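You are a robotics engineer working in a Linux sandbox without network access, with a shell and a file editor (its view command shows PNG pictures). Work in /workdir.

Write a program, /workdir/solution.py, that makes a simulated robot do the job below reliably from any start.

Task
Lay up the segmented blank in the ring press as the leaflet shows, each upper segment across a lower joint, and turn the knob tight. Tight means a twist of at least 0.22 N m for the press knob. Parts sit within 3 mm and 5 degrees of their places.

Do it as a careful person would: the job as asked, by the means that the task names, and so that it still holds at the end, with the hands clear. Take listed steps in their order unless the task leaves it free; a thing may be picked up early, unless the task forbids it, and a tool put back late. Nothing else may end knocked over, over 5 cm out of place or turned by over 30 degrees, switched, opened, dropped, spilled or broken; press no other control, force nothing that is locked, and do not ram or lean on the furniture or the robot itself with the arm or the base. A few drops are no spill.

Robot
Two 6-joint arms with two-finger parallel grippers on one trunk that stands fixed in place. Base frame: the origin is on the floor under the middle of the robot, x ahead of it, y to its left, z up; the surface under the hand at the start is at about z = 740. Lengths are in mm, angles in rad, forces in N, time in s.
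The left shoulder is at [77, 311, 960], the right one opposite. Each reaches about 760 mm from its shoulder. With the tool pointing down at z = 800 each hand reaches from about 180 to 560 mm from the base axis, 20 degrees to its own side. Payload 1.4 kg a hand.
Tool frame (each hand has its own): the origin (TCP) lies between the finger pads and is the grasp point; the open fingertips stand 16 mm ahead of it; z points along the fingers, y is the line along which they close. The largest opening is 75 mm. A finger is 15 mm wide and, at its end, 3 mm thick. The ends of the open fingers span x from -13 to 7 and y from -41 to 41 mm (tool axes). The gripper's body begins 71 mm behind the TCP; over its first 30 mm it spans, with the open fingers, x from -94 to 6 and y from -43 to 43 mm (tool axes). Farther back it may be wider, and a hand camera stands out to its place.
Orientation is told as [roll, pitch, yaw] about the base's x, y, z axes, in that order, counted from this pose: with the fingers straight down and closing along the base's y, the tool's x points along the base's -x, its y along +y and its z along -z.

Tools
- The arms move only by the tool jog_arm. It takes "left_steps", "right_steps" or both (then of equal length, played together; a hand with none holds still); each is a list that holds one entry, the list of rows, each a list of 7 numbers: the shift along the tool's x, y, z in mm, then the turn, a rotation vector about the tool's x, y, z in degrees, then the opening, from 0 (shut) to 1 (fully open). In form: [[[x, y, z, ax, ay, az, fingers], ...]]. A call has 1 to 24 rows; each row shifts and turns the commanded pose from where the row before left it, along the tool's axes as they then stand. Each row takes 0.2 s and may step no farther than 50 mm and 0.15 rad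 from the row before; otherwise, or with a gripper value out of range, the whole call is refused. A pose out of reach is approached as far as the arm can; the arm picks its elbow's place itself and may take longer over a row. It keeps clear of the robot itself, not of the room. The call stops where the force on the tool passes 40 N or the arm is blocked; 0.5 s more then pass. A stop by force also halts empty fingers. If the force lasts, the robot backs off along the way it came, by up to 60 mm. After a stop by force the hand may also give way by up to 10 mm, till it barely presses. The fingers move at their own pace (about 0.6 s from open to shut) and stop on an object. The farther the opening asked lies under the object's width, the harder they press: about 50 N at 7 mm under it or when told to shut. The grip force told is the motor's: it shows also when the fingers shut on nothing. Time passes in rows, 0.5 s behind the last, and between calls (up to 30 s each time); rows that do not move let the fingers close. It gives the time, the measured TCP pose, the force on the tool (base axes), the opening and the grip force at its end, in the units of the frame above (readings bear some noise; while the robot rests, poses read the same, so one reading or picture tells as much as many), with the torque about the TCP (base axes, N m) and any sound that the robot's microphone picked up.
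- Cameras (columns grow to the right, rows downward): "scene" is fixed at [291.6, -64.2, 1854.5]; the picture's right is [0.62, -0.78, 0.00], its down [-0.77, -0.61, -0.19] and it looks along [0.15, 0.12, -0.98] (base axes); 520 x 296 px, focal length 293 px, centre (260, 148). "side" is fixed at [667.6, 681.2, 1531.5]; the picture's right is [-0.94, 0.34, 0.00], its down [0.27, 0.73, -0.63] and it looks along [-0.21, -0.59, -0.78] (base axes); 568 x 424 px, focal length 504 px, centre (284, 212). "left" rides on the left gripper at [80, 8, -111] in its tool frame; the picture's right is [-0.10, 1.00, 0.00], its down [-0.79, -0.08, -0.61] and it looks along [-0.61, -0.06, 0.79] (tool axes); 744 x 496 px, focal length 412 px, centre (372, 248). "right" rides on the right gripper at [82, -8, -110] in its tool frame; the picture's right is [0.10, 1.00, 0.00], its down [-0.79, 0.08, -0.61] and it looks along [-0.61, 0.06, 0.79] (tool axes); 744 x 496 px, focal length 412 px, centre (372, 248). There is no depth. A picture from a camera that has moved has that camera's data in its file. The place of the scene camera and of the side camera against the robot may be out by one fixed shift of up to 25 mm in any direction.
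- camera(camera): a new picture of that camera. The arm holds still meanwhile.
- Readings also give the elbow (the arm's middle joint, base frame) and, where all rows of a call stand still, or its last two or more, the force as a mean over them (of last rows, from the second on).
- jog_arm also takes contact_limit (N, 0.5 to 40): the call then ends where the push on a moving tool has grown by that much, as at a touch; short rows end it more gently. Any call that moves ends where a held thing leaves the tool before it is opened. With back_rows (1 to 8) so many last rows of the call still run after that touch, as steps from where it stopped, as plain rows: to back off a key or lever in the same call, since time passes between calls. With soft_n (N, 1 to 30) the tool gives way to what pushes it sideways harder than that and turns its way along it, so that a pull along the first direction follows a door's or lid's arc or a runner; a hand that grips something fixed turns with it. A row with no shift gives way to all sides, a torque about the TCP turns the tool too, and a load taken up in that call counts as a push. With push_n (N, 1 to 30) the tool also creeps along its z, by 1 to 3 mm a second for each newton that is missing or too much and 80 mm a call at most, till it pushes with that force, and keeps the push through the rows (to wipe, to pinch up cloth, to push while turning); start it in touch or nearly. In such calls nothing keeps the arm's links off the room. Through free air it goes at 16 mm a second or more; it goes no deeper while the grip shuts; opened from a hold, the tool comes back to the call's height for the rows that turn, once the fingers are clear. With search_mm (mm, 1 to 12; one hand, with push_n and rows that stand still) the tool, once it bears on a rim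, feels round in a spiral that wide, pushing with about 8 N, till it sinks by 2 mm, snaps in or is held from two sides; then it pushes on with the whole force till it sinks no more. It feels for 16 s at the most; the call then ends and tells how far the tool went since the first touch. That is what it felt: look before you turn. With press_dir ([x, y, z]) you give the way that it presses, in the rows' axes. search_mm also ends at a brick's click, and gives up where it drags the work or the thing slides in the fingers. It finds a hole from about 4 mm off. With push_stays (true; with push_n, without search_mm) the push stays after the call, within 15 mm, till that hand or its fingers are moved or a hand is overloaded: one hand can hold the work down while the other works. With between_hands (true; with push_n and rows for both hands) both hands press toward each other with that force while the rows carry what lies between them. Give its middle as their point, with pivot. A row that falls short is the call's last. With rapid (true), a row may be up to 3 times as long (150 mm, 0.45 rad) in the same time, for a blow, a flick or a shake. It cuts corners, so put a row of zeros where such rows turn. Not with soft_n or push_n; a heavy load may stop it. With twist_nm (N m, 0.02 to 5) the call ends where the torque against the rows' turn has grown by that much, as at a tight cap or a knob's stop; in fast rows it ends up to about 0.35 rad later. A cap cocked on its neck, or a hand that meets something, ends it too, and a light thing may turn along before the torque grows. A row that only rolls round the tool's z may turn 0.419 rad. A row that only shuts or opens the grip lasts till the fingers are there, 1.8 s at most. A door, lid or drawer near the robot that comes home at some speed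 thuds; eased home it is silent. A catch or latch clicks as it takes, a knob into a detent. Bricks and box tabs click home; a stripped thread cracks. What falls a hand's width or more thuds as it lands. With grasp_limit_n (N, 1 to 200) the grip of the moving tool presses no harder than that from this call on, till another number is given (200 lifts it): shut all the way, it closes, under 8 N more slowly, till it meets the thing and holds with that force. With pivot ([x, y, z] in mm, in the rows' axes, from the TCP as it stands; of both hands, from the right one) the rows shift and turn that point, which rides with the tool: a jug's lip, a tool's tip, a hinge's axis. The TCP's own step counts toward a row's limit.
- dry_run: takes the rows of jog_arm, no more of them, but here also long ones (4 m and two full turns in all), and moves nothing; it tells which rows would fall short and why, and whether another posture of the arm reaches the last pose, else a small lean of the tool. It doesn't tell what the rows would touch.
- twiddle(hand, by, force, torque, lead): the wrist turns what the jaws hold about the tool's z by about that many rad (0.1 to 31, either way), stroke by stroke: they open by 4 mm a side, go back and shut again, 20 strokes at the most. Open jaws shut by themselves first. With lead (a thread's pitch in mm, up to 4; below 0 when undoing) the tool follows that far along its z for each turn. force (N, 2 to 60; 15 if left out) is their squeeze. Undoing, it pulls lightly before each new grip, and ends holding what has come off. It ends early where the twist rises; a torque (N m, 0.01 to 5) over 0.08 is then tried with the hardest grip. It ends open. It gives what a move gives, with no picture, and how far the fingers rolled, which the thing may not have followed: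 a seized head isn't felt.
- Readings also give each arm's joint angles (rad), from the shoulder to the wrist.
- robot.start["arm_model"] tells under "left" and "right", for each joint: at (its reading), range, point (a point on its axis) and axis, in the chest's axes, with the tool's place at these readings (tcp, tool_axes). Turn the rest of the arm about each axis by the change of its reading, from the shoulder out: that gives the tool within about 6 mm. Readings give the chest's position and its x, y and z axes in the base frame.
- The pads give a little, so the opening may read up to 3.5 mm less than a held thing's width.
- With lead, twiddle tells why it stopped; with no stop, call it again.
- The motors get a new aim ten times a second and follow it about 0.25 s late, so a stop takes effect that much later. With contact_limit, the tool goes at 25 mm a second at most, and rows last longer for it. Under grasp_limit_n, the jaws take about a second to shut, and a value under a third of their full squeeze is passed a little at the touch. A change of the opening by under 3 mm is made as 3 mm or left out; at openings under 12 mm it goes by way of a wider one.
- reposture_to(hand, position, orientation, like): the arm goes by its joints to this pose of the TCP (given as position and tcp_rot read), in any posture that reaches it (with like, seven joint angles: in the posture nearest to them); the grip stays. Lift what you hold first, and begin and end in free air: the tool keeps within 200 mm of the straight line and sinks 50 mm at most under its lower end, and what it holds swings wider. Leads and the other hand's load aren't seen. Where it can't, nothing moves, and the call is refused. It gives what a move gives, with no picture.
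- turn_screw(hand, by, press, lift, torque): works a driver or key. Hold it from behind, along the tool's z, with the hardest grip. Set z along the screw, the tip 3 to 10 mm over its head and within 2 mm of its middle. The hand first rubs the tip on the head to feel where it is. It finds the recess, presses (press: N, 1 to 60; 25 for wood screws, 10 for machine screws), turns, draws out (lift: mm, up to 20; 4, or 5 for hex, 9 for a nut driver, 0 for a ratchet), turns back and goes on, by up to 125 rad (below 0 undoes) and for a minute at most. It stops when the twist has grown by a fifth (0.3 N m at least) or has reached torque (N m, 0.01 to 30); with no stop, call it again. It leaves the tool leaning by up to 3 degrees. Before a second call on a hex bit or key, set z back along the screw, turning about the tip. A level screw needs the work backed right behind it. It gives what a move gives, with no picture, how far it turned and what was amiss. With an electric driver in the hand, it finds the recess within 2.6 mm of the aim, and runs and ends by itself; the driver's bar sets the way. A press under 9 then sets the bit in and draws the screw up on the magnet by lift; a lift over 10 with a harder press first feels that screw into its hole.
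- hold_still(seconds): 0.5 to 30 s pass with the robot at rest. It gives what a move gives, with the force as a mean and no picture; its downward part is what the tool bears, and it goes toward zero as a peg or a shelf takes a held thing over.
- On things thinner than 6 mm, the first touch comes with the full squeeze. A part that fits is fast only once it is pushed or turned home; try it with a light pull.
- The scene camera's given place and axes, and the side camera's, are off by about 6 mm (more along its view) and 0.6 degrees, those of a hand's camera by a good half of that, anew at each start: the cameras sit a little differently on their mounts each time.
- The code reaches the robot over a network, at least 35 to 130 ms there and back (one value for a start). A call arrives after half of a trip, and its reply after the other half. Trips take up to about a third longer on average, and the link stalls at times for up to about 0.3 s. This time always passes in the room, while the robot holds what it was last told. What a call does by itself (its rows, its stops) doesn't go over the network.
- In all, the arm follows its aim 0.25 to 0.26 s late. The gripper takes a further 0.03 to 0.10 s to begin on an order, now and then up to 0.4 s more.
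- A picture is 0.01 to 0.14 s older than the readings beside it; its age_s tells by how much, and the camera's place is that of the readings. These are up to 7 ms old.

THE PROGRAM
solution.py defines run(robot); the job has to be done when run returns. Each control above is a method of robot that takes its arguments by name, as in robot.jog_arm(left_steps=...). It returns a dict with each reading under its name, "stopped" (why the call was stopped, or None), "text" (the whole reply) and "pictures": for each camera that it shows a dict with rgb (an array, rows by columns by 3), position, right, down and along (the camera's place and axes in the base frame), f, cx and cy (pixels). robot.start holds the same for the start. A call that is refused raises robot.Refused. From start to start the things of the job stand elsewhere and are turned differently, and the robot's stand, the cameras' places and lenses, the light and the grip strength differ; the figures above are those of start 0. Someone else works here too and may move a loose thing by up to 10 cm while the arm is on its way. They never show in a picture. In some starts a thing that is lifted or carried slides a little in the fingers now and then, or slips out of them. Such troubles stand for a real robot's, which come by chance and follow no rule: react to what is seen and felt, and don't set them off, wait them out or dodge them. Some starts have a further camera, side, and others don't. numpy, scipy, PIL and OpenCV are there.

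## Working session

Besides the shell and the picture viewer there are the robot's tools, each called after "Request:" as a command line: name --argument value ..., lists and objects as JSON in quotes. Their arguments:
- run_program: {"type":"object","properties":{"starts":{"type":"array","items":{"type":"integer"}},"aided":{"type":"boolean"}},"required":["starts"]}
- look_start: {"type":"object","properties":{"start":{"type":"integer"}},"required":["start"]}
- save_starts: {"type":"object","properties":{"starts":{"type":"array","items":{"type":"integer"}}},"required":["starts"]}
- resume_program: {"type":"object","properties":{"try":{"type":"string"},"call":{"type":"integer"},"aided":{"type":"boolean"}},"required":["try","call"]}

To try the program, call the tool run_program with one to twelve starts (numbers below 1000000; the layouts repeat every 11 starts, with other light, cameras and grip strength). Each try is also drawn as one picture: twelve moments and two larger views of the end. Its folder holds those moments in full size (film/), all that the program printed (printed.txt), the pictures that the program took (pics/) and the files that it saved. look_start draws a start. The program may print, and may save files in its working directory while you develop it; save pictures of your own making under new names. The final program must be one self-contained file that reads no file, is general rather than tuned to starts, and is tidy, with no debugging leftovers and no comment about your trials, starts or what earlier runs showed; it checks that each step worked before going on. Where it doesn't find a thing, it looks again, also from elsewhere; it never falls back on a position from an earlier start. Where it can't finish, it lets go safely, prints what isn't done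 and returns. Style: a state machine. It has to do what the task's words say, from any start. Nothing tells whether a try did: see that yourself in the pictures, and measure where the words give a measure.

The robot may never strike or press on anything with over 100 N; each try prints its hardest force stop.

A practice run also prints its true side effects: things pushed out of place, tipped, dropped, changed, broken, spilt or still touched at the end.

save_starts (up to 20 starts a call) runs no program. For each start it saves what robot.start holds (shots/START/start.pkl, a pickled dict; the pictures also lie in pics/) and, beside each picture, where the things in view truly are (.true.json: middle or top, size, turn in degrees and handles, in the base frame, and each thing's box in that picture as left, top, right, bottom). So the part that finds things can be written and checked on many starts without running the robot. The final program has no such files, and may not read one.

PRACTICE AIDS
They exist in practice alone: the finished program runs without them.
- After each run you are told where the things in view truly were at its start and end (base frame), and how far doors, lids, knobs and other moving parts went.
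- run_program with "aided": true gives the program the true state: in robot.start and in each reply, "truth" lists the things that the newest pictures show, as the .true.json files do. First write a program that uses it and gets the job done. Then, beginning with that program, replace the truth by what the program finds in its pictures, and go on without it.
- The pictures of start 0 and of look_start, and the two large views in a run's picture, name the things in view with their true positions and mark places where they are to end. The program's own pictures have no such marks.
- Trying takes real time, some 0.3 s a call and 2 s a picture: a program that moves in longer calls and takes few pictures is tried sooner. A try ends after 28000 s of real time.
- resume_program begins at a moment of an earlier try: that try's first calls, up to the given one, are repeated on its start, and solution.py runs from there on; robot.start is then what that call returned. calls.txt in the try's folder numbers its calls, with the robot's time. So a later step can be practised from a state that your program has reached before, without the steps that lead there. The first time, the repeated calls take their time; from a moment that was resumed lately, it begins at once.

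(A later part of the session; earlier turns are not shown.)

```bash
cd /workdir; cat src/plan.py src/choose.py
```

```text
# --------------------------------------------------------------------------- free room and ways through it

# Furniture: the robot's own bench in the base frame; mat, leaflet stand, boards and cloth around the press's home.
BENCH = box((-150, 190), (-430, 430), (700, 895))
SURROUNDINGS = [box((-MAT_HALF[0], MAT_HALF[0]), (-MAT_HALF[1], MAT_HALF[1]), (-30, 0)),
                Solid([(x, y, z) for y in (-340, 340) for x, z in ((182, -9), (380, 270), (380, -9))]),
                box((-60, 300), (462, 700), (-30, 16)), box((-60, 300), (-700, -462), (-30, 16)),
                box((-290, -60), (-700, -490), (-30, 45))]


def hand_dots(side):
    """Points over the hand with the fingers shut, the room each needs, and the way each moves as they open."""
    parts = [(s, 13.0, 5.0, 0) for s in PALM] + [(s, 13.0, 3.0, 0) for s in CAMERA[side]]
    for way, (tip, root) in FINGERS.items():
        parts += [(tip, 4.5, 0.0, way), (root, 8.0, 1.5, way)]
    dots = [s.surface(spacing) for s, spacing, _, _ in parts]
    room, ways = (np.concatenate([np.full(len(d), part[i]) for d, part in zip(dots, parts)]) for i in (2, 3))
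    return np.concatenate(dots), room, np.outer(ways, (0, 0.5, 0))


HAND_DOTS = {side: hand_dots(side) for side in (1, -1)}
FAR, LIFT = 25.0, 32.0


class Room:
    """The obstacles as they stand, for asking how near a hand comes to them."""

    def __init__(self, scene, arm, left_out=(), added=()):
        self.arm = arm
        bodies = scene.bodies(arm.held, *left_out) + list(added) + [([BENCH], np.eye(4), 0)]
        bodies += [([s], scene.home, 0) for s in SURROUNDINGS]
        self.solids = [(s, inv(T)) for solids, T, _ in bodies for s in solids]
        corners = [apply(T, s.corners) for solids, T, _ in bodies for s in solids]
        self.low = np.array([c.min(0) for c in corners]) - FAR
        self.high = np.array([c.max(0) for c in corners]) + FAR

    def gaps(self, pts):
        """The distance of each point from the nearest obstacle, up to FAR."""
        flat = pts.reshape(-1, 3)
        out = np.minimum(flat[:, 2] - TABLE_Z, FAR)
        x, y, z = flat.T.copy()
        for i in np.flatnonzero(((self.low < flat.max(0)) & (self.high > flat.min(0))).all(1)):
            (solid, back), low, high = self.solids[i], self.low[i], self.high[i]
            near = np.flatnonzero((z < high[2]) & (y > low[1]) & (y < high[1]) & (x > low[0]) & (x < high[0]))
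            if len(near):
                out[near] = np.minimum(out[near], solid.distance(apply(back, flat[near])))
        return out.reshape(pts.shape[:-1])

    def clearance(self, T, width, load=None):
        """The room to spare around the hand, and the points it carries, at each pose of a stack."""
        dots, room, ways = HAND_DOTS[self.arm.side]
        dots = dots + ways * width
        if load is not None:
            dots, room = np.r_[dots, load], np.r_[room, np.zeros(len(load))]
        return np.concatenate([(self.gaps(apply(T[i:i + 100], dots)) - room).min(-1) for i in range(0, len(T), 100)])

    def reach(self, T):
        """How well the arm reaches the poses and the air above them: 0 for not at all, 1 for easily."""
        ease = np.minimum(*(self.arm.ease(self.arm.kin.inverse(lifted(T, height))) for height in (0, LIFT)))
        return np.clip((ease - 3) / 17, 0, 1)

    def space(self, T, opening, enough=2.2):
        """How freely the open hand comes down to the pose: 0 for not at all, 1 for easily."""
        return np.clip(self.clearance(np.array([lifted(T, height) for height in (0, LIFT / 2, LIFT)]), opening).min() / enough, 0, 1)

    def rate(self, T, grasps):
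        """For each grasp, how well it takes a thing at the pose."""
        tools = T @ grasps.T
        rating = self.reach(tools)
        for i in np.flatnonzero(rating):
            rating[i] = min(rating[i], self.space(tools[i], grasps.opening[i]))
        return rating

    def raised(self, q, height):
        """The joints for the same pose higher up, and drawn in where it would be out of reach."""
        kin = self.arm.kin
        inward = -np.array([math.cos(q[0]), math.sin(q[0]), 0.0])
        qs = kin.inverse(shift(height * UP + np.outer(np.arange(0, 90, 6), inward)) @ kin.forward(q))
        fit = self.arm.ease(qs) > min(self.arm.ease(q), 6.0) - 1.0
        return qs[fit.argmax()] if fit.any() else q - [0, height / 500, 0, 0, 0, 0]

    def way(self, goal, width, load=None):
        """Joint waypoints to the goal: the lowest way that keeps well clear of everything."""
        kin, start = self.arm.kin, self.arm.q
        heights = kin.forward(np.array([start, goal]))[:, 2, 3]
        spare = self.clearance(kin.forward(np.array([start, goal])), width, load)
        best = (-math.inf, None)
        for level in (0, *(heights.min() + np.array([15, 30, 50, 75, 105, 140, 190]))):
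            lifts = np.maximum(level - heights, 0)
            knots = np.array([start, self.raised(start, lifts[0]), self.raised(goal, lifts[1]), goal])
            n = int(np.abs(knots[2] - knots[1]).max() / (1.5 * DEG)) + 2
            qs = np.concatenate([np.linspace(a, b, k) for a, b, k in zip(knots, knots[1:], (4, n, 4))])
            T = kin.forward(qs)
            away = norm(T[:, None, :3, 3] - T[[0, -1], :3, 3])
            wanted = np.minimum((spare - 1.5 + 0.2 * away).min(1), 13.0)
            slack = (self.clearance(T, width, load) - wanted).min()
            best = max(best, (slack, knots[1:]), key=lambda entry: entry[0])
            if slack >= 0:
                break
        if best[0] < -6:
            raise Trouble(f"no free way for the {self.arm.name} arm")
        return best[1]

    def way_out(self, width):
        """Joint waypoints straight up to where the fingers may open or shut."""
        for height in range(int(LIFT), 130, 10):
            qs = np.array([self.raised(self.arm.q, h) for h in (height / 3, height)])
            if self.clearance(self.arm.kin.forward(qs[1:]), 0.0)[0] > 9 and self.clearance(self.arm.kin.forward(qs[1:]), width)[0] > 5:
                break
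        return qs

    def viewpoint(self, spot, distance, turn=0.0, steepest=15, spin=0.0):
        """Joints with which the camera looks down on the spot from that far, or None; turn is off the arm's line."""
        arm = self.arm
        heading = math.degrees(math.atan2(*(spot - arm.kin.base)[1::-1])) + turn
        R = np.array([tool_pose((0, 0, 0), heading, slant - 27, spin) for slant in range(steepest, 76, 5)])
        aim = arm.mount[:3, 3] + distance * (arm.mount[:3, :3] @ (0, -0.19, 0.98))
        T = shift(spot) @ R @ shift(-aim)
        qs = arm.kin.inverse(T)
        fit = (arm.ease(qs) > 9) & (self.clearance(T, arm.width) > 14)
        return qs[fit.argmax()] if fit.any() else None


# --------------------------------------------------------------------------- choosing how to do a step

def best_checked(scores, check, most=400):
    """The index of the best score, and that score, once each is multiplied by its costly check."""
    best = (None, 0.0)
    for i in np.argsort(-scores, axis=None)[:most]:
        if scores.flat[i] <= best[1]:
            break
        index = np.unravel_index(i, scores.shape)
        best = max(best, (index, scores.flat[i] * check(*index)), key=lambda entry: entry[1])
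    return best


def turned(T, degrees):
    """The pose, or one pose for each angle, turned about its own z."""
    return T @ pose(about(2, np.asarray(degrees) * DEG))


class Transfer:
    """A thing to be taken by an arm with a grasp, and either its seat or a pose on the table."""

    def __init__(self, thing, arm, grasp, seat=None, T=None):
        self.thing, self.arm, self.grasp, self.seat, self.T = thing, arm, grasp, seat, T


class Planner:
    """Finds arms, grasps and places that are within reach and clear of everything."""
    LEAST = 0.22

    def __init__(self, scene):
        self.scene, self.arms = scene, scene.arms
        self.random = np.random.default_rng(0)

    def whim(self, thing, shape):
        """Factors for scores that bring other ways to the fore once a thing has given trouble."""
        return 1 - min(0.15 * thing.failures, 0.6) * self.random.random(shape)

    def press_room(self, arm, press, layers=4):
        """The room around the press and its lowest layers, were it to stand at that pose."""
        scene = self.scene
        around = [(PRESS.solids, press, 0)] + [(t.shape.solids, press @ t.seat.T, 0) for t in scene.laid if t.seat.layer < layers]
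        return Room(scene, arm, [scene.press, *(t for t in scene.things if norm(t.p - press[:3, 3]) < 125 or t.seat)], around)

    def seat_ratings(self, arm, seat, press):
        """For each grasp, how well the arm lays a part with it, the press standing at that pose."""
        room, grasps = self.press_room(arm, press), seat.kind.grasps
        if seat.kind.shape is not SEGMENT:
            rating = np.minimum(room.rate(press @ seat.T, grasps), room.reach(press @ seat.near(up=seat.travel) @ grasps.T))
            return np.tile(rating.reshape(-1, len(TILTS)).max(0), len(rating) // len(TILTS))
        tools = press @ seat.near(out=6, up=3) @ grasps.T
        rating = np.minimum(room.rate(press @ seat.near(up=3), grasps), room.reach(tools))
        for g in np.flatnonzero(rating):
            rating[g] = min(rating[g], room.space(tools[g], grasps.width[g]))
        return rating

    def direct(self, things, seats):
        """The easiest transfer of one of the things straight to one of the seats, or None."""
        grasps = seats[0].kind.grasps
        puts = np.array([[self.seat_ratings(arm, seat, self.scene.press.T) for seat in seats] for arm in self.arms])
        picks = np.array([[Room(self.scene, arm).rate(t.T, grasps) for t in things] for arm in self.arms])
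        both = np.minimum(puts[:, None], picks[:, :, None])
        merits = np.array([grasps.merit * self.whim(t, len(grasps.T)) / (1 + t.failures) for t in things])
        scores = np.where(both > self.LEAST, both * merits[:, None], 0.0)
        a, t, s, g = np.unravel_index(scores.argmax(), scores.shape)
        return Transfer(things[t], self.arms[a], g, seat=seats[s]) if scores.any() else None

    def best_turn(self, arm, seat):
        """The turn (degrees) of a round part about the rod with which the arm that holds it works best."""
        turns = np.arange(0, 360, 5)
        room, press = Room(self.scene, arm), self.scene.press.T
        tools = np.array([press @ turned(seat.near(up=up), turns) @ inv(arm.in_hand) for up in (0, seat.travel + LIFT)])
        scores = arm.ease(arm.kin.inverse(tools)).min(0) - 0.1 * np.abs(arm.kin.inverse(tools[0])[:, 4]) / DEG
        index, _ = best_checked(np.nan_to_num(scores), lambda n: room.space(tools[0, n], arm.width + SPARE))
        if index is None:
            raise Trouble(f"the {seat.kind.name} is held in a way that does not reach the rod")
        return turns[index]

    def swing(self, arm, G, highest):
        """The range of turns (degrees, clockwise) for a stroke at the knob with the tool at G in its frame, and its ease."""
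        seat, turns = LEAFLET[-1][0], np.arange(0, 360, 5)
        tools = np.array([self.scene.press.T @ turned(seat.near(up=up), turns) @ G for up in (0, highest)])
        ease = arm.ease(arm.kin.inverse(tools)).min(0)
        ease[self.press_room(arm, self.scene.press.T, 3).clearance(tools[0], KNOB_OPENING) < 2] = 0.0
        for length in (120, 90, 60, 40):
            worst = np.min([np.roll(ease, k) for k in range(length // 5 + 1)], 0)
            if worst.max() > 10:
                return turns[worst.argmax()], length, worst.max()
        return 0, 0, 0.0

    def knob_stroke(self):
        """The arm, the tool's pose in the knob's frame, and the start and length of the best stroke."""
        strokes = [(arm, G, *self.swing(arm, G, LIFT)) for arm in self.arms for G in KNOB_GRASPS.T[:len(TILTS)]]
        return max(strokes, key=lambda s: s[3] + min(s[4], 22) - tilt_of(s[1]) / DEG / 4)[:4]

    def free_spots(self, thing, press):
        """Flat places with room for the thing and for fingers around it."""
        scene, radius = self.scene, thing.shape.radius
        spots = np.mgrid[300:650:22, -350:351:28, 0:1].reshape(3, -1).T + [0, scene.home[1, 3], 0]
        free = scene.on_mat(spots, radius + 6)
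        if thing.kind.material != "pale":
            free |= ~scene.on_mat(spots, -radius - 14)
        keep_off = [(T[:3, 3], 125) for T in (scene.press.T, press)]
        for centre, room in keep_off + [(t.p, t.shape.radius + 12) for t in scene.loose if t is not thing]:
            free &= norm((spots - centre)[:, :2]) > radius + room
        spots = spots[free]
        return spots + np.outer(scene.ground(spots) - thing.shape.corners[:, 2].min(), UP)

    def staging(self, thing, seats, press, begun=None):
        """A transfer of the thing to a free spot from where it gets to one of the seats, or None.

        With a transfer that is begun, its arm and grasp are kept.
        """
        scene, grasps = self.scene, thing.kind.grasps
        poses = pose(about(2, np.arange(0, 360, 15) * DEG)[:, None], self.free_spots(thing, press)).reshape(-1, 4, 4)
        rooms = [Room(scene, arm, [thing], [(FULL_PRESS, press, 0)]) for arm in self.arms]
        firsts, onward = [], []
        for room in rooms:
            if begun is None:
                picks = Room(scene, room.arm).rate(thing.T, grasps) * grasps.merit * self.whim(thing, len(grasps.T))
                firsts += [(room, g, picks[g]) for g in np.argsort(-picks)[:4] if picks[g] > 0.08]
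            elif begun.arm is room.arm:
                firsts += [(room, begun.grasp, 1.0)]
        if not firsts or not len(poses):
            return None
        for room in rooms:
            puts = np.max([self.seat_ratings(room.arm, seat, press) for seat in seats], 0) * grasps.merit
            onward += [(room, g, np.minimum(room.reach(poses @ grasps.T[g]), puts[g])) for g in np.argsort(-puts)[:10]]
        onward_ratings = np.array([rating for _, _, rating in onward])
        nearness = 1 - norm(poses[:, :3, 3] - thing.p) / 2500 - norm(poses[:, :3, 3] - press[:3, 3]) / 2500
        scores = np.array([room.reach(poses @ grasps.T[g]) * rating for room, g, rating in firsts]) * nearness
        scores *= (0.1 + onward_ratings.max(0)) * self.whim(thing, len(poses))

        def check(i, n):
            steps = [firsts[i]] + [onward[onward_ratings[:, n].argmax()]] * bool(onward_ratings[:, n].any())
            return min(room.space(poses[n] @ grasps.T[g], grasps.opening[g]) for room, g, _ in steps)

        index, _ = best_checked(scores, check)
        return index and Transfer(thing, firsts[index[0]][0].arm, firsts[index[0]][1], T=poses[index[1]])

    def handiness(self, thing, T):
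        """How well the thing could be taken at that pose once the press is full."""
        grasps, best = thing.kind.grasps, 0.0
        for arm in self.arms:
            room = Room(self.scene, arm, [thing], [(FULL_PRESS, self.scene.press.T, 0)])
            tools = T @ grasps.T
            best = max(best, best_checked(room.reach(tools), lambda g: room.space(tools[g], grasps.opening[g]))[1])
        return best if T[2, 2] > 0.8 else 0.0

    def press_ease(self, poses):
        """For each pose of the press, how easily (degrees from the joints' limits) the hardest open seat is reached."""
        scene, grasps = self.scene, SEGMENT_GRASPS
        worst = np.full(len(poses), 30.0)
        for seat in scene.open_seats(sum(LEAFLET[:5], [])):
            best = np.full(len(poses), -30.0)
            for arm in self.arms:
                room = Room(scene, arm, scene.things)
                tools = seat.near(out=4, up=3) @ grasps.T
                usable = (grasps.width == WIDE) | (seat is LEAFLET[0][0])
                usable[usable] = [room.space(scene.press.T @ tools[g], grasps.opening[g]) > 0.6 for g in np.flatnonzero(usable)]
                eases = [arm.ease(arm.kin.inverse(lifted(poses[:, None] @ tools[usable], up))) for up in (0, LIFT)]
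                best = np.maximum(best, np.minimum(*eases).max(1, initial=-30.0))
            worst = np.minimum(worst, best)
        return worst

    def working_pose(self):
        """Where the press should stand: with every seat in easy reach, and not far from where it is."""
        scene = self.scene
        steps = np.concatenate([circle(length, 24, 0) for length in (30, 45, 60, 72, 85, 100, 130, 170)])
        turns = np.array([0, -7, 7, -14, 14])
        poses = pose(about(2, yaw_of(scene.given) + turns * DEG)[:, None], scene.press.p + steps).reshape(-1, 4, 4)
        effort = np.repeat(np.abs(turns), len(steps)) / 3.5 + np.tile(norm(steps), len(turns)) / 12
        fit = scene.on_mat(poses[:, :3, 3], 62)
        poses, effort = poses[fit], effort[fit]
        ease = np.minimum(*(self.press_ease(turned(poses, turn)) for turn in (-3, 3)))
        return poses[(np.minimum(ease, 22) - effort - [0.7 * len(self.blockers(T)) for T in poses]).argmax()]

    def blockers(self, goal):
        """The loose things in the way of the press to the goal."""
        path = np.linspace(self.scene.press.p[:2], goal[:2, 3], 5)
        gaps = [norm(apply(t.T, t.shape.corners)[:, None, :2] - path).min(0) for t in self.scene.loose]
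        return [t for t, gap in zip(self.scene.loose, gaps) if gap.min() < min(106, gap[0] - 1)]

    def rod_grasp(self, goal):
        """The transfer with which the press is best drawn to the goal, or None."""
        scene, grasps = self.scene, ROD_GRASPS
        rooms = [Room(scene, arm) for arm in self.arms]
        ahead = [Room(scene, arm, [scene.press, *scene.laid]) for arm in self.arms]
        scores = np.array([np.minimum(room.reach(scene.press.T @ grasps.T), room.reach(goal @ grasps.T)) for room in rooms])
        index, _ = best_checked(scores * grasps.merit * self.whim(scene.press, scores.shape), lambda a, g: min(
            rooms[a].space(scene.press.T @ grasps.T[g], 30.0), ahead[a].space(goal @ grasps.T[g], 30.0)))
        return index and Transfer(scene.press, self.arms[index[0]], index[1], T=goal)

    def pulls(self, thing):
        """Shifts that would make the thing handier, or topple it if it lies on its side, with their gains."""
        scene = self.scene
        if thing.T[2, 2] > 0.8:
            pulls = np.concatenate([circle(length, 16, 0) for length in (30, 50, 75)])
            farness = np.min([norm((thing.p + pulls - arm.kin.base)[:, :2]) for arm in self.arms], 0)
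            gains = np.array([self.handiness(thing, shift(pull) @ thing.T) for pull in pulls])
            gains += 0.4 * np.clip((farness.max() - farness) / 150, 0, 1) ** 2 + 0.02
            gains *= np.where(scene.on_mat(thing.p + pulls, 12) == scene.on_mat(thing.p), 1.0, 0.4)
        else:
            pulls = np.outer((26, -26), unit(thing.T[:3, 2] * (1, 1, 0)))
            gains = np.array([0.3 + scene.on_mat(thing.p + pull) + 0.3 * scene.on_mat(thing.p + pull, 20) for pull in pulls])
        room, outline = Room(scene, self.arms[0], [thing]), at_height(apply(thing.T, thing.shape.dots), MAT_Z + 8)
        for i, pull in enumerate(pulls):
            gaps = room.gaps(outline + np.linspace(0.2 * pull, 1.1 * pull, 6)[:, None])
            gains[i] *= np.clip(gaps.min() / 5, 0.05, 1) * (1 - norm(pull) / 300) * scene.on_table(thing.p + 1.3 * pull)
        return pulls, gains * self.whim(thing, len(gains))

    def rake(self, thing):
        """An arm, a pose of its shut fingers behind the thing's top and their stroke from there; or None."""
        scene, dots = self.scene, apply(thing.T, thing.shape.dots)
        top = dots[dots[:, 2] > dots[:, 2].max() - 12]
        level, middle = top[:, 2].max(), apply(thing.T, thing.shape.middle * UP)
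        manners = np.array(list(itertools.product((0, -20, 20, -40, 40), (0, 20, 35, 45, 52, 58, 63),
                                                  (0, -45, 45, -90, 90, -105, 105))))
        backs = np.array([4, 9, 15, 22])
        pulls, gains = self.pulls(thing)
        best = (0.0,)
        for arm in self.arms:
            line = math.degrees(math.atan2(*(middle - arm.kin.base)[1::-1]))
            hands = np.array([tool_pose((0, 0, 0), line + turn, tilt, spin) for turn, tilt, spin in manners])
            lowest = apply(hands, [(x, y, 16) for x in (-6.5, 6.5) for y in (-3, 3)])[..., 2].min(1)
            touch = apply(hands, [(0, 0, 16)])[:, 0]
            touch = touch - hands[:, :3, 2] * np.maximum((touch[:, 2] - lowest - 7) / hands[:, 2, 2], 0)[:, None]
            hands = shift(np.c_[middle[:2] - touch[:, :2], level - 11 - lowest]) @ hands
            with_it, without = Room(scene, arm), Room(scene, arm, [thing])
            for i in np.argsort(-gains)[:10]:
                way = unit(pulls[i])
                behind = ((middle - top) @ way).max()
                starts = shift(-np.outer(behind + 3 + backs, way))[:, None] @ hands
                ends = shift(pulls[i] - (behind + 5) * way) @ hands
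                scores = np.minimum(with_it.reach(starts), without.reach(ends)) * (1 - manners[:, 1] / 250) * gains[i]
                scores *= (1 - backs[:, None] / 100) * self.whim(thing, scores.shape)
                index, score = best_checked(np.where(scores > best[0], scores, 0.0), lambda b, n: min(
                    with_it.space(starts[b, n], 0.0, 4.0), without.space(ends[n], 0.0, 4.0),
                    without.space((starts[b, n] + ends[n]) / 2, 0.0, 4.0)), 250)
                if score > best[0]:
                    best = (score, arm, starts[index], (ends[index[1]] - starts[index])[:3, 3])
        return best[1:] or None
```

```bash
cd /workdir; sed -n 1,330p src/skills.py
```

```text
# --------------------------------------------------------------------------- moving and looking

class Mover:
    """Takes the arms around the scene and finds things with their cameras."""
    PRESS_VIEWS = ((330, 0, 15, 0), (300, 35, 35, 20), (240, 0, 60, -30), (300, -35, 35, 30), (360, -15, 45, -35), (250, 15, 45, 0))

    def __init__(self, robot):
        self.scene = Scene(robot)
        self.arms = self.scene.arms
        self.busy = list(self.arms)
        self.random = np.random.default_rng(0)

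    def room(self, arm):
        other = self.scene.other(arm)
        return Room(self.scene, arm, [other.held], whole_hand(other.side, other.T, other.width))

    def move(self, arm, q, opening=None):
        """Takes the arm to the joints by a free way."""
        if arm.ease(q) < 0.5:
            raise Trouble(f"the {arm.name} arm does not reach that far")
        if arm not in self.busy:
            self.busy.append(arm)
        load = None if arm.held is None else apply(arm.in_hand, arm.held.shape.dots)
        arm.follow(self.room(arm).way(q, max(arm.width, opening or 0.0), load), opening=opening)

    def travel(self, arm, T, opening=None):
        """Takes the tool to the pose, the other arm having made room."""
        self.park(self.scene.other(arm))
        self.move(arm, arm.kin.inverse(T), opening)

    def withdraw(self, arm):
        arm.follow(Room(self.scene, arm).way_out(arm.width), 14)

    def park(self, arm):
        if arm in self.busy:
            self.move(arm, arm.kin.inverse(tool_pose((290, 470 * arm.side, 950), 35 * arm.side, 10)))
            self.busy.remove(arm)

    def nearest_arm(self, spot):
        free = [arm for arm in self.arms if arm.held is None]
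        return min(free, key=lambda arm: norm(spot - arm.kin.base))

    def look_at(self, arm, spot, distance, turn=0.0, steepest=15, spin=0.0, alone=True):
        """A view of the spot, or None if the arm cannot get one."""
        if alone:
            self.park(self.scene.other(arm))
        q = self.room(arm).viewpoint(spot, distance, turn, steepest, spin)
        if q is None:
            return None
        self.move(arm, q)
        if arm.opening > 0:
            arm.grip(0.0)
        return self.scene.look(arm)

    def calibrate(self):
        """Finds the press, and the errors of both arms from how they see it; tells whether all views agree."""
        scene, sightings = self.scene, []

        def sight(arm, view):
            fit = scene.sight_press(view) if view is not None else Fit(None)
            if fit.quality > 0.7:
                sightings.append((arm, arm.joints, inv(view.T) @ squared_up(fit.T)))
                scene.press = Thing(RING_PRESS, calibrate(self.arms, sightings)[0])
                if scene.first_sighting is None:
                    scene.first_sighting, scene.home = sightings[0], scene.press.T

        first_y = 60 if scene.press is None else scene.press.p[1]
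        for distance, y in itertools.product((380, 320), (first_y, 220, -120, -260, 340)):
            spot = np.array([570, y, MAT_Z])
            if not sightings:
                sight(self.nearest_arm(spot), self.look_at(self.nearest_arm(spot), spot, distance))
        if not sightings:
            return False
        first = sightings[0][0]
        for arm, views in ((first, self.PRESS_VIEWS[:-1]), (scene.other(first), self.PRESS_VIEWS), (first, self.PRESS_VIEWS[-1:])):
            for view in views:
                sight(arm, self.look_at(arm, scene.press.p + 20 * UP, *view))
        misses = calibrate(self.arms, sightings)[1]
        arm, joints, seen = scene.first_sighting
        home = arm.kin.forward(joints + arm.bend(joints)) @ arm.mount @ seen
        scene.given = scene.press.T
        scene.home = scene.given if norm((home - scene.given)[:2, 3]) < 10 else shift((*home[:2, 3], MAT_Z))
        LOG("CAL", len(sightings), misses.max(), scene.press.p, (scene.home - scene.given)[:2, 3])
        return misses.max() < 6 and all(sum(s[0] is arm for s in sightings) >= 3 for arm in self.arms)

    def survey(self):
        scene = self.scene
        for arm in sorted(self.arms, key=lambda arm: arm not in self.busy):
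            ys = [y for y in scene.home[1, 3] + np.array([-360, -130, 130, 360]) if self.nearest_arm(np.array([500, y, MAT_Z])) is arm]
            for x, y in [(660, y) for y in ys] + [(370, y) for y in ys[::-1]]:
                view = self.look_at(arm, np.array([x, y, MAT_Z]), 340)
                if view is not None:
                    scene.take_stock(view)

    def look_over(self, spot, forget=0.0, vary=0.0):
        """Takes stock of the things around the spot, afresh of those within forget (mm); vary picks another view."""
        scene, arm = self.scene, self.nearest_arm(spot)
        turn, steepest, spin = vary * self.random.uniform((-30, -10, -20), (30, 20, 20))
        view = (self.look_at(arm, spot, 265, turn, 25 + int(steepest), spin) or self.look_at(arm, spot, 320)
                or self.look_at(arm, spot, 400))
        if view is not None:
            scene.things = [t for t in scene.things if t not in scene.loose or norm((t.p - spot)[:2]) >= forget]
            scene.take_stock(view)

    def find_press(self):
        """Looks for the press from afar, with either arm."""
        scene = self.scene
        arms = sorted((arm for arm in self.arms if arm.held is None), key=lambda arm: arm not in self.busy)
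        for arm, view in itertools.product(arms, ((330, 0, 25), (400, 25, 35), (300, -25, 45))):
            view = self.look_at(arm, scene.press.p + 20 * UP, *view)
            if view is not None and self.sees_press(view):
                return view
        raise Trouble("the press is not to be seen")

    def sees_press(self, view, reach=6):
        """Corrects the pose of the press, which is sought farther off if it is not within reach (mm)."""
        scene, press = self.scene, self.scene.press
        fit = search(view, PRESS, [press.T], int(reach * view.scale_at(press.p)), (reach, reach, 3, 1.5, 1.5, 4), scene.bodies(press))
        if fit.quality < 0.6:
            LOG("press?", fit.quality)
            fit = max(fit, scene.sight_press(view), key=lambda fit: fit.quality)
        LOG("press", view, press, fit)
        if fit.quality < 0.55 or tilt_of(fit.T) > 5 * DEG:
            return False
        scene.move_press(squared_up(fit.T, yaw_of(press.T)))
        return True

    def refit(self, view, thing, reach):
        """Corrects the pose of a thing that lies within reach (mm) of where it was."""
        if thing is self.scene.press:
            if not self.sees_press(view, reach):
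                raise Trouble("the press is not where it was")
            return
        ray = unit(thing.p - view.eye)
        guesses = [shift(ray * depth) @ turned(thing.T, turn) for turn in (0, -6, 6) for depth in (0, -5, 5)]
        fit = search(view, thing.shape, guesses, int(reach * view.scale_at(thing.p)), (reach, reach, 4, 6, 6, 10),
                     self.scene.bodies(thing), keep=5)
        LOG("refit", view, thing, fit)
        if fit.quality < 0.5:
            raise Trouble(f"the {thing.kind.name} is not where it was")
        thing.T = fit.T

    def sight_held(self, arm, view, reach):
        """Finds the held thing in the hand, where it may have slid and turned."""
        thing = arm.held
        thing.T = arm.T @ arm.in_hand
        others, axes = self.scene.bodies(thing), arm.T[:3, :3]
        fit = search(view, thing.shape, [thing.T], int(reach * view.scale_at(thing.p)), (reach, 1.0, reach, 2, 8, 2), others, axes)
        if fit.quality < 0.6:
            swings = arm.T @ pose(about(1, np.array([0, -8, 8, -16, 16, -25, 25]) * DEG)) @ arm.in_hand
            wider = search(view, thing.shape, list(swings), int(12 * view.scale_at(thing.p)), (9, 2, 9, 5, 10, 5), others, axes, 5)
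            fit = wider if wider.quality > fit.quality + 0.05 else fit
        LOG("held", view, thing, fit)
        if fit.quality < 0.42:
            raise Trouble(f"the {thing.kind.name} is not in the hand as it should be")
        thing.T, arm.in_hand = fit.T, inv(arm.T) @ fit.T


# --------------------------------------------------------------------------- handling loose things

class Handler(Mover):
    """Picks things up, puts them down and slides them over the table."""

    def reach_down(self, arm, thing, G, opening):
        """Brings the open fingers around the thing, to the pose G in its frame."""
        self.travel(arm, lifted(thing.T @ G, LIFT), opening)
        for _ in range(3):
            self.refit(self.scene.look(arm), thing, 16)
            if norm((thing.T @ G - arm.T)[:2, 3]) < 7:
                break
            arm.line(lifted(thing.T @ G, LIFT - 4))
        goal = thing.T @ G
        arm.line(lifted(goal, 1.5))
        arm.settle(goal, WORLD, (2.5, 2.5, 1.3, 3, 3, 3))
        LOG("at grasp", difference(goal, arm.T))

    def pick(self, arm, thing, g):
        """Takes the thing with its grasp number g and lifts it."""
        G, width = thing.kind.grasps.T[g], thing.kind.grasps.width[g]
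        self.reach_down(arm, thing, G, width + SPARE)
        arm.grip(0.0)
        LOG("width", arm.width)
        if abs(arm.width + 1.0 - width) > 3.5:
            raise Trouble(f"the fingers missed the {thing.kind.name}")
        arm.held, thing.seat = thing, None
        arm.in_hand = inv(nudged(G, difference(thing.T @ G, arm.T) * [1, 0, 1, 0, 1, 0]))
        arm.line(lifted(arm.T, LIFT - 2), 14)
        self.sight_held(arm, self.scene.look(arm), 6)

    def let_go(self, arm):
        thing, arm.held = arm.held, None
        thing.T = arm.T @ arm.in_hand
        arm.grip(arm.width + SPARE)

    def put_down(self, arm, g, T):
        """Sets the thing that is held with grasp number g down on the table at the pose."""
        scene, thing = self.scene, arm.held
        goal = T @ thing.kind.grasps.T[g]
        self.travel(arm, lifted(goal, LIFT))
        self.sight_held(arm, scene.look(arm), 3)
        arm.line(lifted(goal, -1.5 - min(scene.hover(thing.shape, goal @ arm.in_hand), 2.0)))
        self.let_go(arm)
        thing.T = pose(about(2, yaw_of(thing.T)), (*thing.p[:2], T[2, 3]))
        self.withdraw(arm)
        self.refit(scene.look(arm), thing, 8)

    def rake(self, thing, arm, T, stroke):
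        """Sets the shut fingers behind the thing at the pose T and draws them along the stroke."""
        before = thing.p
        self.travel(arm, lifted(T, 26), 0.0)
        self.refit(self.scene.look(arm), thing, 16)
        T = shift(thing.p - before) @ T
        arm.line(T, 7)
        arm.settle(T, WORLD, (3, 3, 2, 4, 4, 4), 2)
        rise = 0.0 if thing.T[2, 2] > 0.8 else 9.0
        path = [(0.3, 0.0), (0.65, rise), (1.0, rise), (0.93, rise + 3), (0.9, LIFT)]
        arm.trace([shift(share * stroke + height * UP) @ T for share, height in path], 6)
        thing.T = shift(stroke - 12 * unit(stroke)) @ thing.T

    def draw_press(self, arm, g, goal):
        """Slides the press by its rod to the goal."""
        scene, G = self.scene, ROD_GRASPS.T[g]
        self.reach_down(arm, scene.press, G, 30.0)
        arm.grip(0.0)
        LOG("width", arm.width)
        if not 3 < arm.width < 11:
            raise Trouble("the fingers missed the rod")
        hold, aim = inv(scene.press.T) @ arm.T, goal
        for _ in range(5):
            arm.line(aim @ hold, 6)
            guess = arm.T @ inv(hold)
            scene.move_press(pose(about(2, yaw_of(guess)), (*guess[:2, 3], MAT_Z)))
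            self.refit(scene.look(arm), scene.press, 14)
            miss = difference(scene.press.T, goal)
            LOG("DRAWN", miss)
            if norm(miss[:2]) < 6 and abs(miss[5]) < 3 * DEG:
                break
            hold = inv(scene.press.T) @ arm.T
            aim = nudged(goal, 0.3 * miss * [1, 1, 0, 0, 0, 1])
        arm.grip(30.0)
        self.refit(scene.look(arm), scene.press, 8)
        self.withdraw(arm)


# --------------------------------------------------------------------------- building up in the press

class Worker(Handler):
    """Lays the parts in the press."""

    def tool_for(self, arm, T):
        """The pose of the tool that puts the held thing at the pose T in the press's frame."""
        return self.scene.press.T @ T @ inv(arm.in_hand)

    def sight_over_press(self, arm, reach=6):
        """Finds the held thing and the press in one picture of the hand's own camera."""
        view = self.scene.look(arm)
        self.sight_held(arm, view, 3)
        self.refit(view, self.scene.press, reach)

    def hold_at(self, arm, T, slack, sight, looks=4):
        """Brings the held thing to a pose in the press's frame, by sight; tells whether it is within the slack."""
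        scene = self.scene
        for left in range(looks, -1, -1):
            sight(arm)
            goal, axes = self.tool_for(arm, T), (scene.press.T @ T)[:3, :3]
            misses = arm.misses(goal, axes, slack)
            LOG("hold", difference(scene.press.T @ T, arm.held.T), np.abs(misses).max())
            if np.abs(misses).max() < 1.15 or not left:
                return np.abs(misses).max() < 1.5
            if misses[2] > 1.4:
                arm.line(lifted(goal, 2), 7)
            arm.settle(goal, axes, slack)

    def fit_laid(self, view, thing):
        """The best fit of a segment in or on its seat."""
        seat, press = thing.seat, self.scene.press.T
        leans = ((0, 0, 0, 0), (2, 3, 14, 0), (-2, 3, -14, 0), (0, 2.5, 0, -6), (0, 2.5, 0, 6), (2, 5.6, 0, 0))
        guesses = [press @ seat.near(along, *lean) for lean in leans[:1 if seat.layer else None] for along in (0, -3, 3)]
        fits = [search(view, SEGMENT, [T], 7, (3, 3, 3, 6, 6, 3), self.scene.bodies(thing)) for T in guesses + [thing.T]]
        fit = max(fits, key=lambda fit: fit.quality)
        LOG("laid", view, thing, fit)
        return fit

    def sight_laid(self, arm, thing):
        """Finds how a segment lies in its seat; returns its offset from the seat."""
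        view = self.scene.look(arm)
        self.refit(view, self.scene.press, 6)
        fit = self.fit_laid(view, thing)
        if fit.quality < 0.35:
            raise Trouble(f"the {thing.kind.name} is not in its seat")
        thing.T = fit.T
        return difference(self.scene.press.T @ thing.seat.T, fit.T)

    @staticmethod
    def sits(offset):
        return norm(offset[:2]) < 2.3 and offset[2] < 1.5 and norm(offset[3:5]) < 3.5 * DEG and abs(offset[5]) < 3.2 * DEG

    def lay_segment(self, arm, seat):
        """Lays the held segment in its seat; it comes down outside its neighbours and goes in from there."""
        scene, thing = self.scene, arm.held
        neighbours = sum(seat.adjoins(t.seat) for t in scene.laid)
        up = 3.2 if seat.layer else 8.3
        out = 0.7 + 0.15 * neighbours if seat.layer else 2.5 if neighbours == 2 else 0.4
        aside = 6.0 if neighbours else out
        self.travel(arm, self.tool_for(arm, seat.near(out=aside, up=LIFT + 3)))
        self.sight_over_press(arm, 12)
        above, goal = (self.tool_for(arm, seat.near(out=aside, up=height)) for height in (LIFT, up + 2))
        if not Room(scene, arm).space(self.tool_for(arm, seat.near(up=up)), arm.width + SPARE - 4):
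            raise Trouble(f"the {thing.kind.name} is held in a way that leaves the hand no room")
        if norm((above - arm.T)[:3, 3]) > 12:
            arm.line(above)
        if neighbours:
            arm.settle(above, (scene.press.T @ seat.T)[:3, :3], (1.5, 3, 6, 3, 3, 2))
        arm.line(goal, 8)
        self.hold_at(arm, seat.near(out=out, up=up), (0.7, 0.6 if out < 2 else 1.4, 1.6, 2.5, 1.5, 1.3), self.sight_over_press)
        LOG("rel", difference(scene.press.T @ seat.T, thing.T))
        G = inv(arm.in_hand)
        self.let_go(arm)
        thing.seat = seat
        offset = self.sight_laid(arm, thing)
        if not seat.layer and offset[3] > 8 * DEG and abs(offset[0]) < 1.8 and arm.width < WIDE + 20:
            LOG("push", offset)
            for T in (seat.near(out=-SPARE / 2 - 3, up=4), seat.near(up=7)):
                arm.line(scene.press.T @ T @ G, 5)
            offset = self.sight_laid(arm, thing)
        LOG("LAID", thing.kind.name[:3], SEATS.index(seat), offset, self.sits(offset))
        if not self.sits(offset):
            thing.seat, thing.failures = None, thing.failures + 1
```

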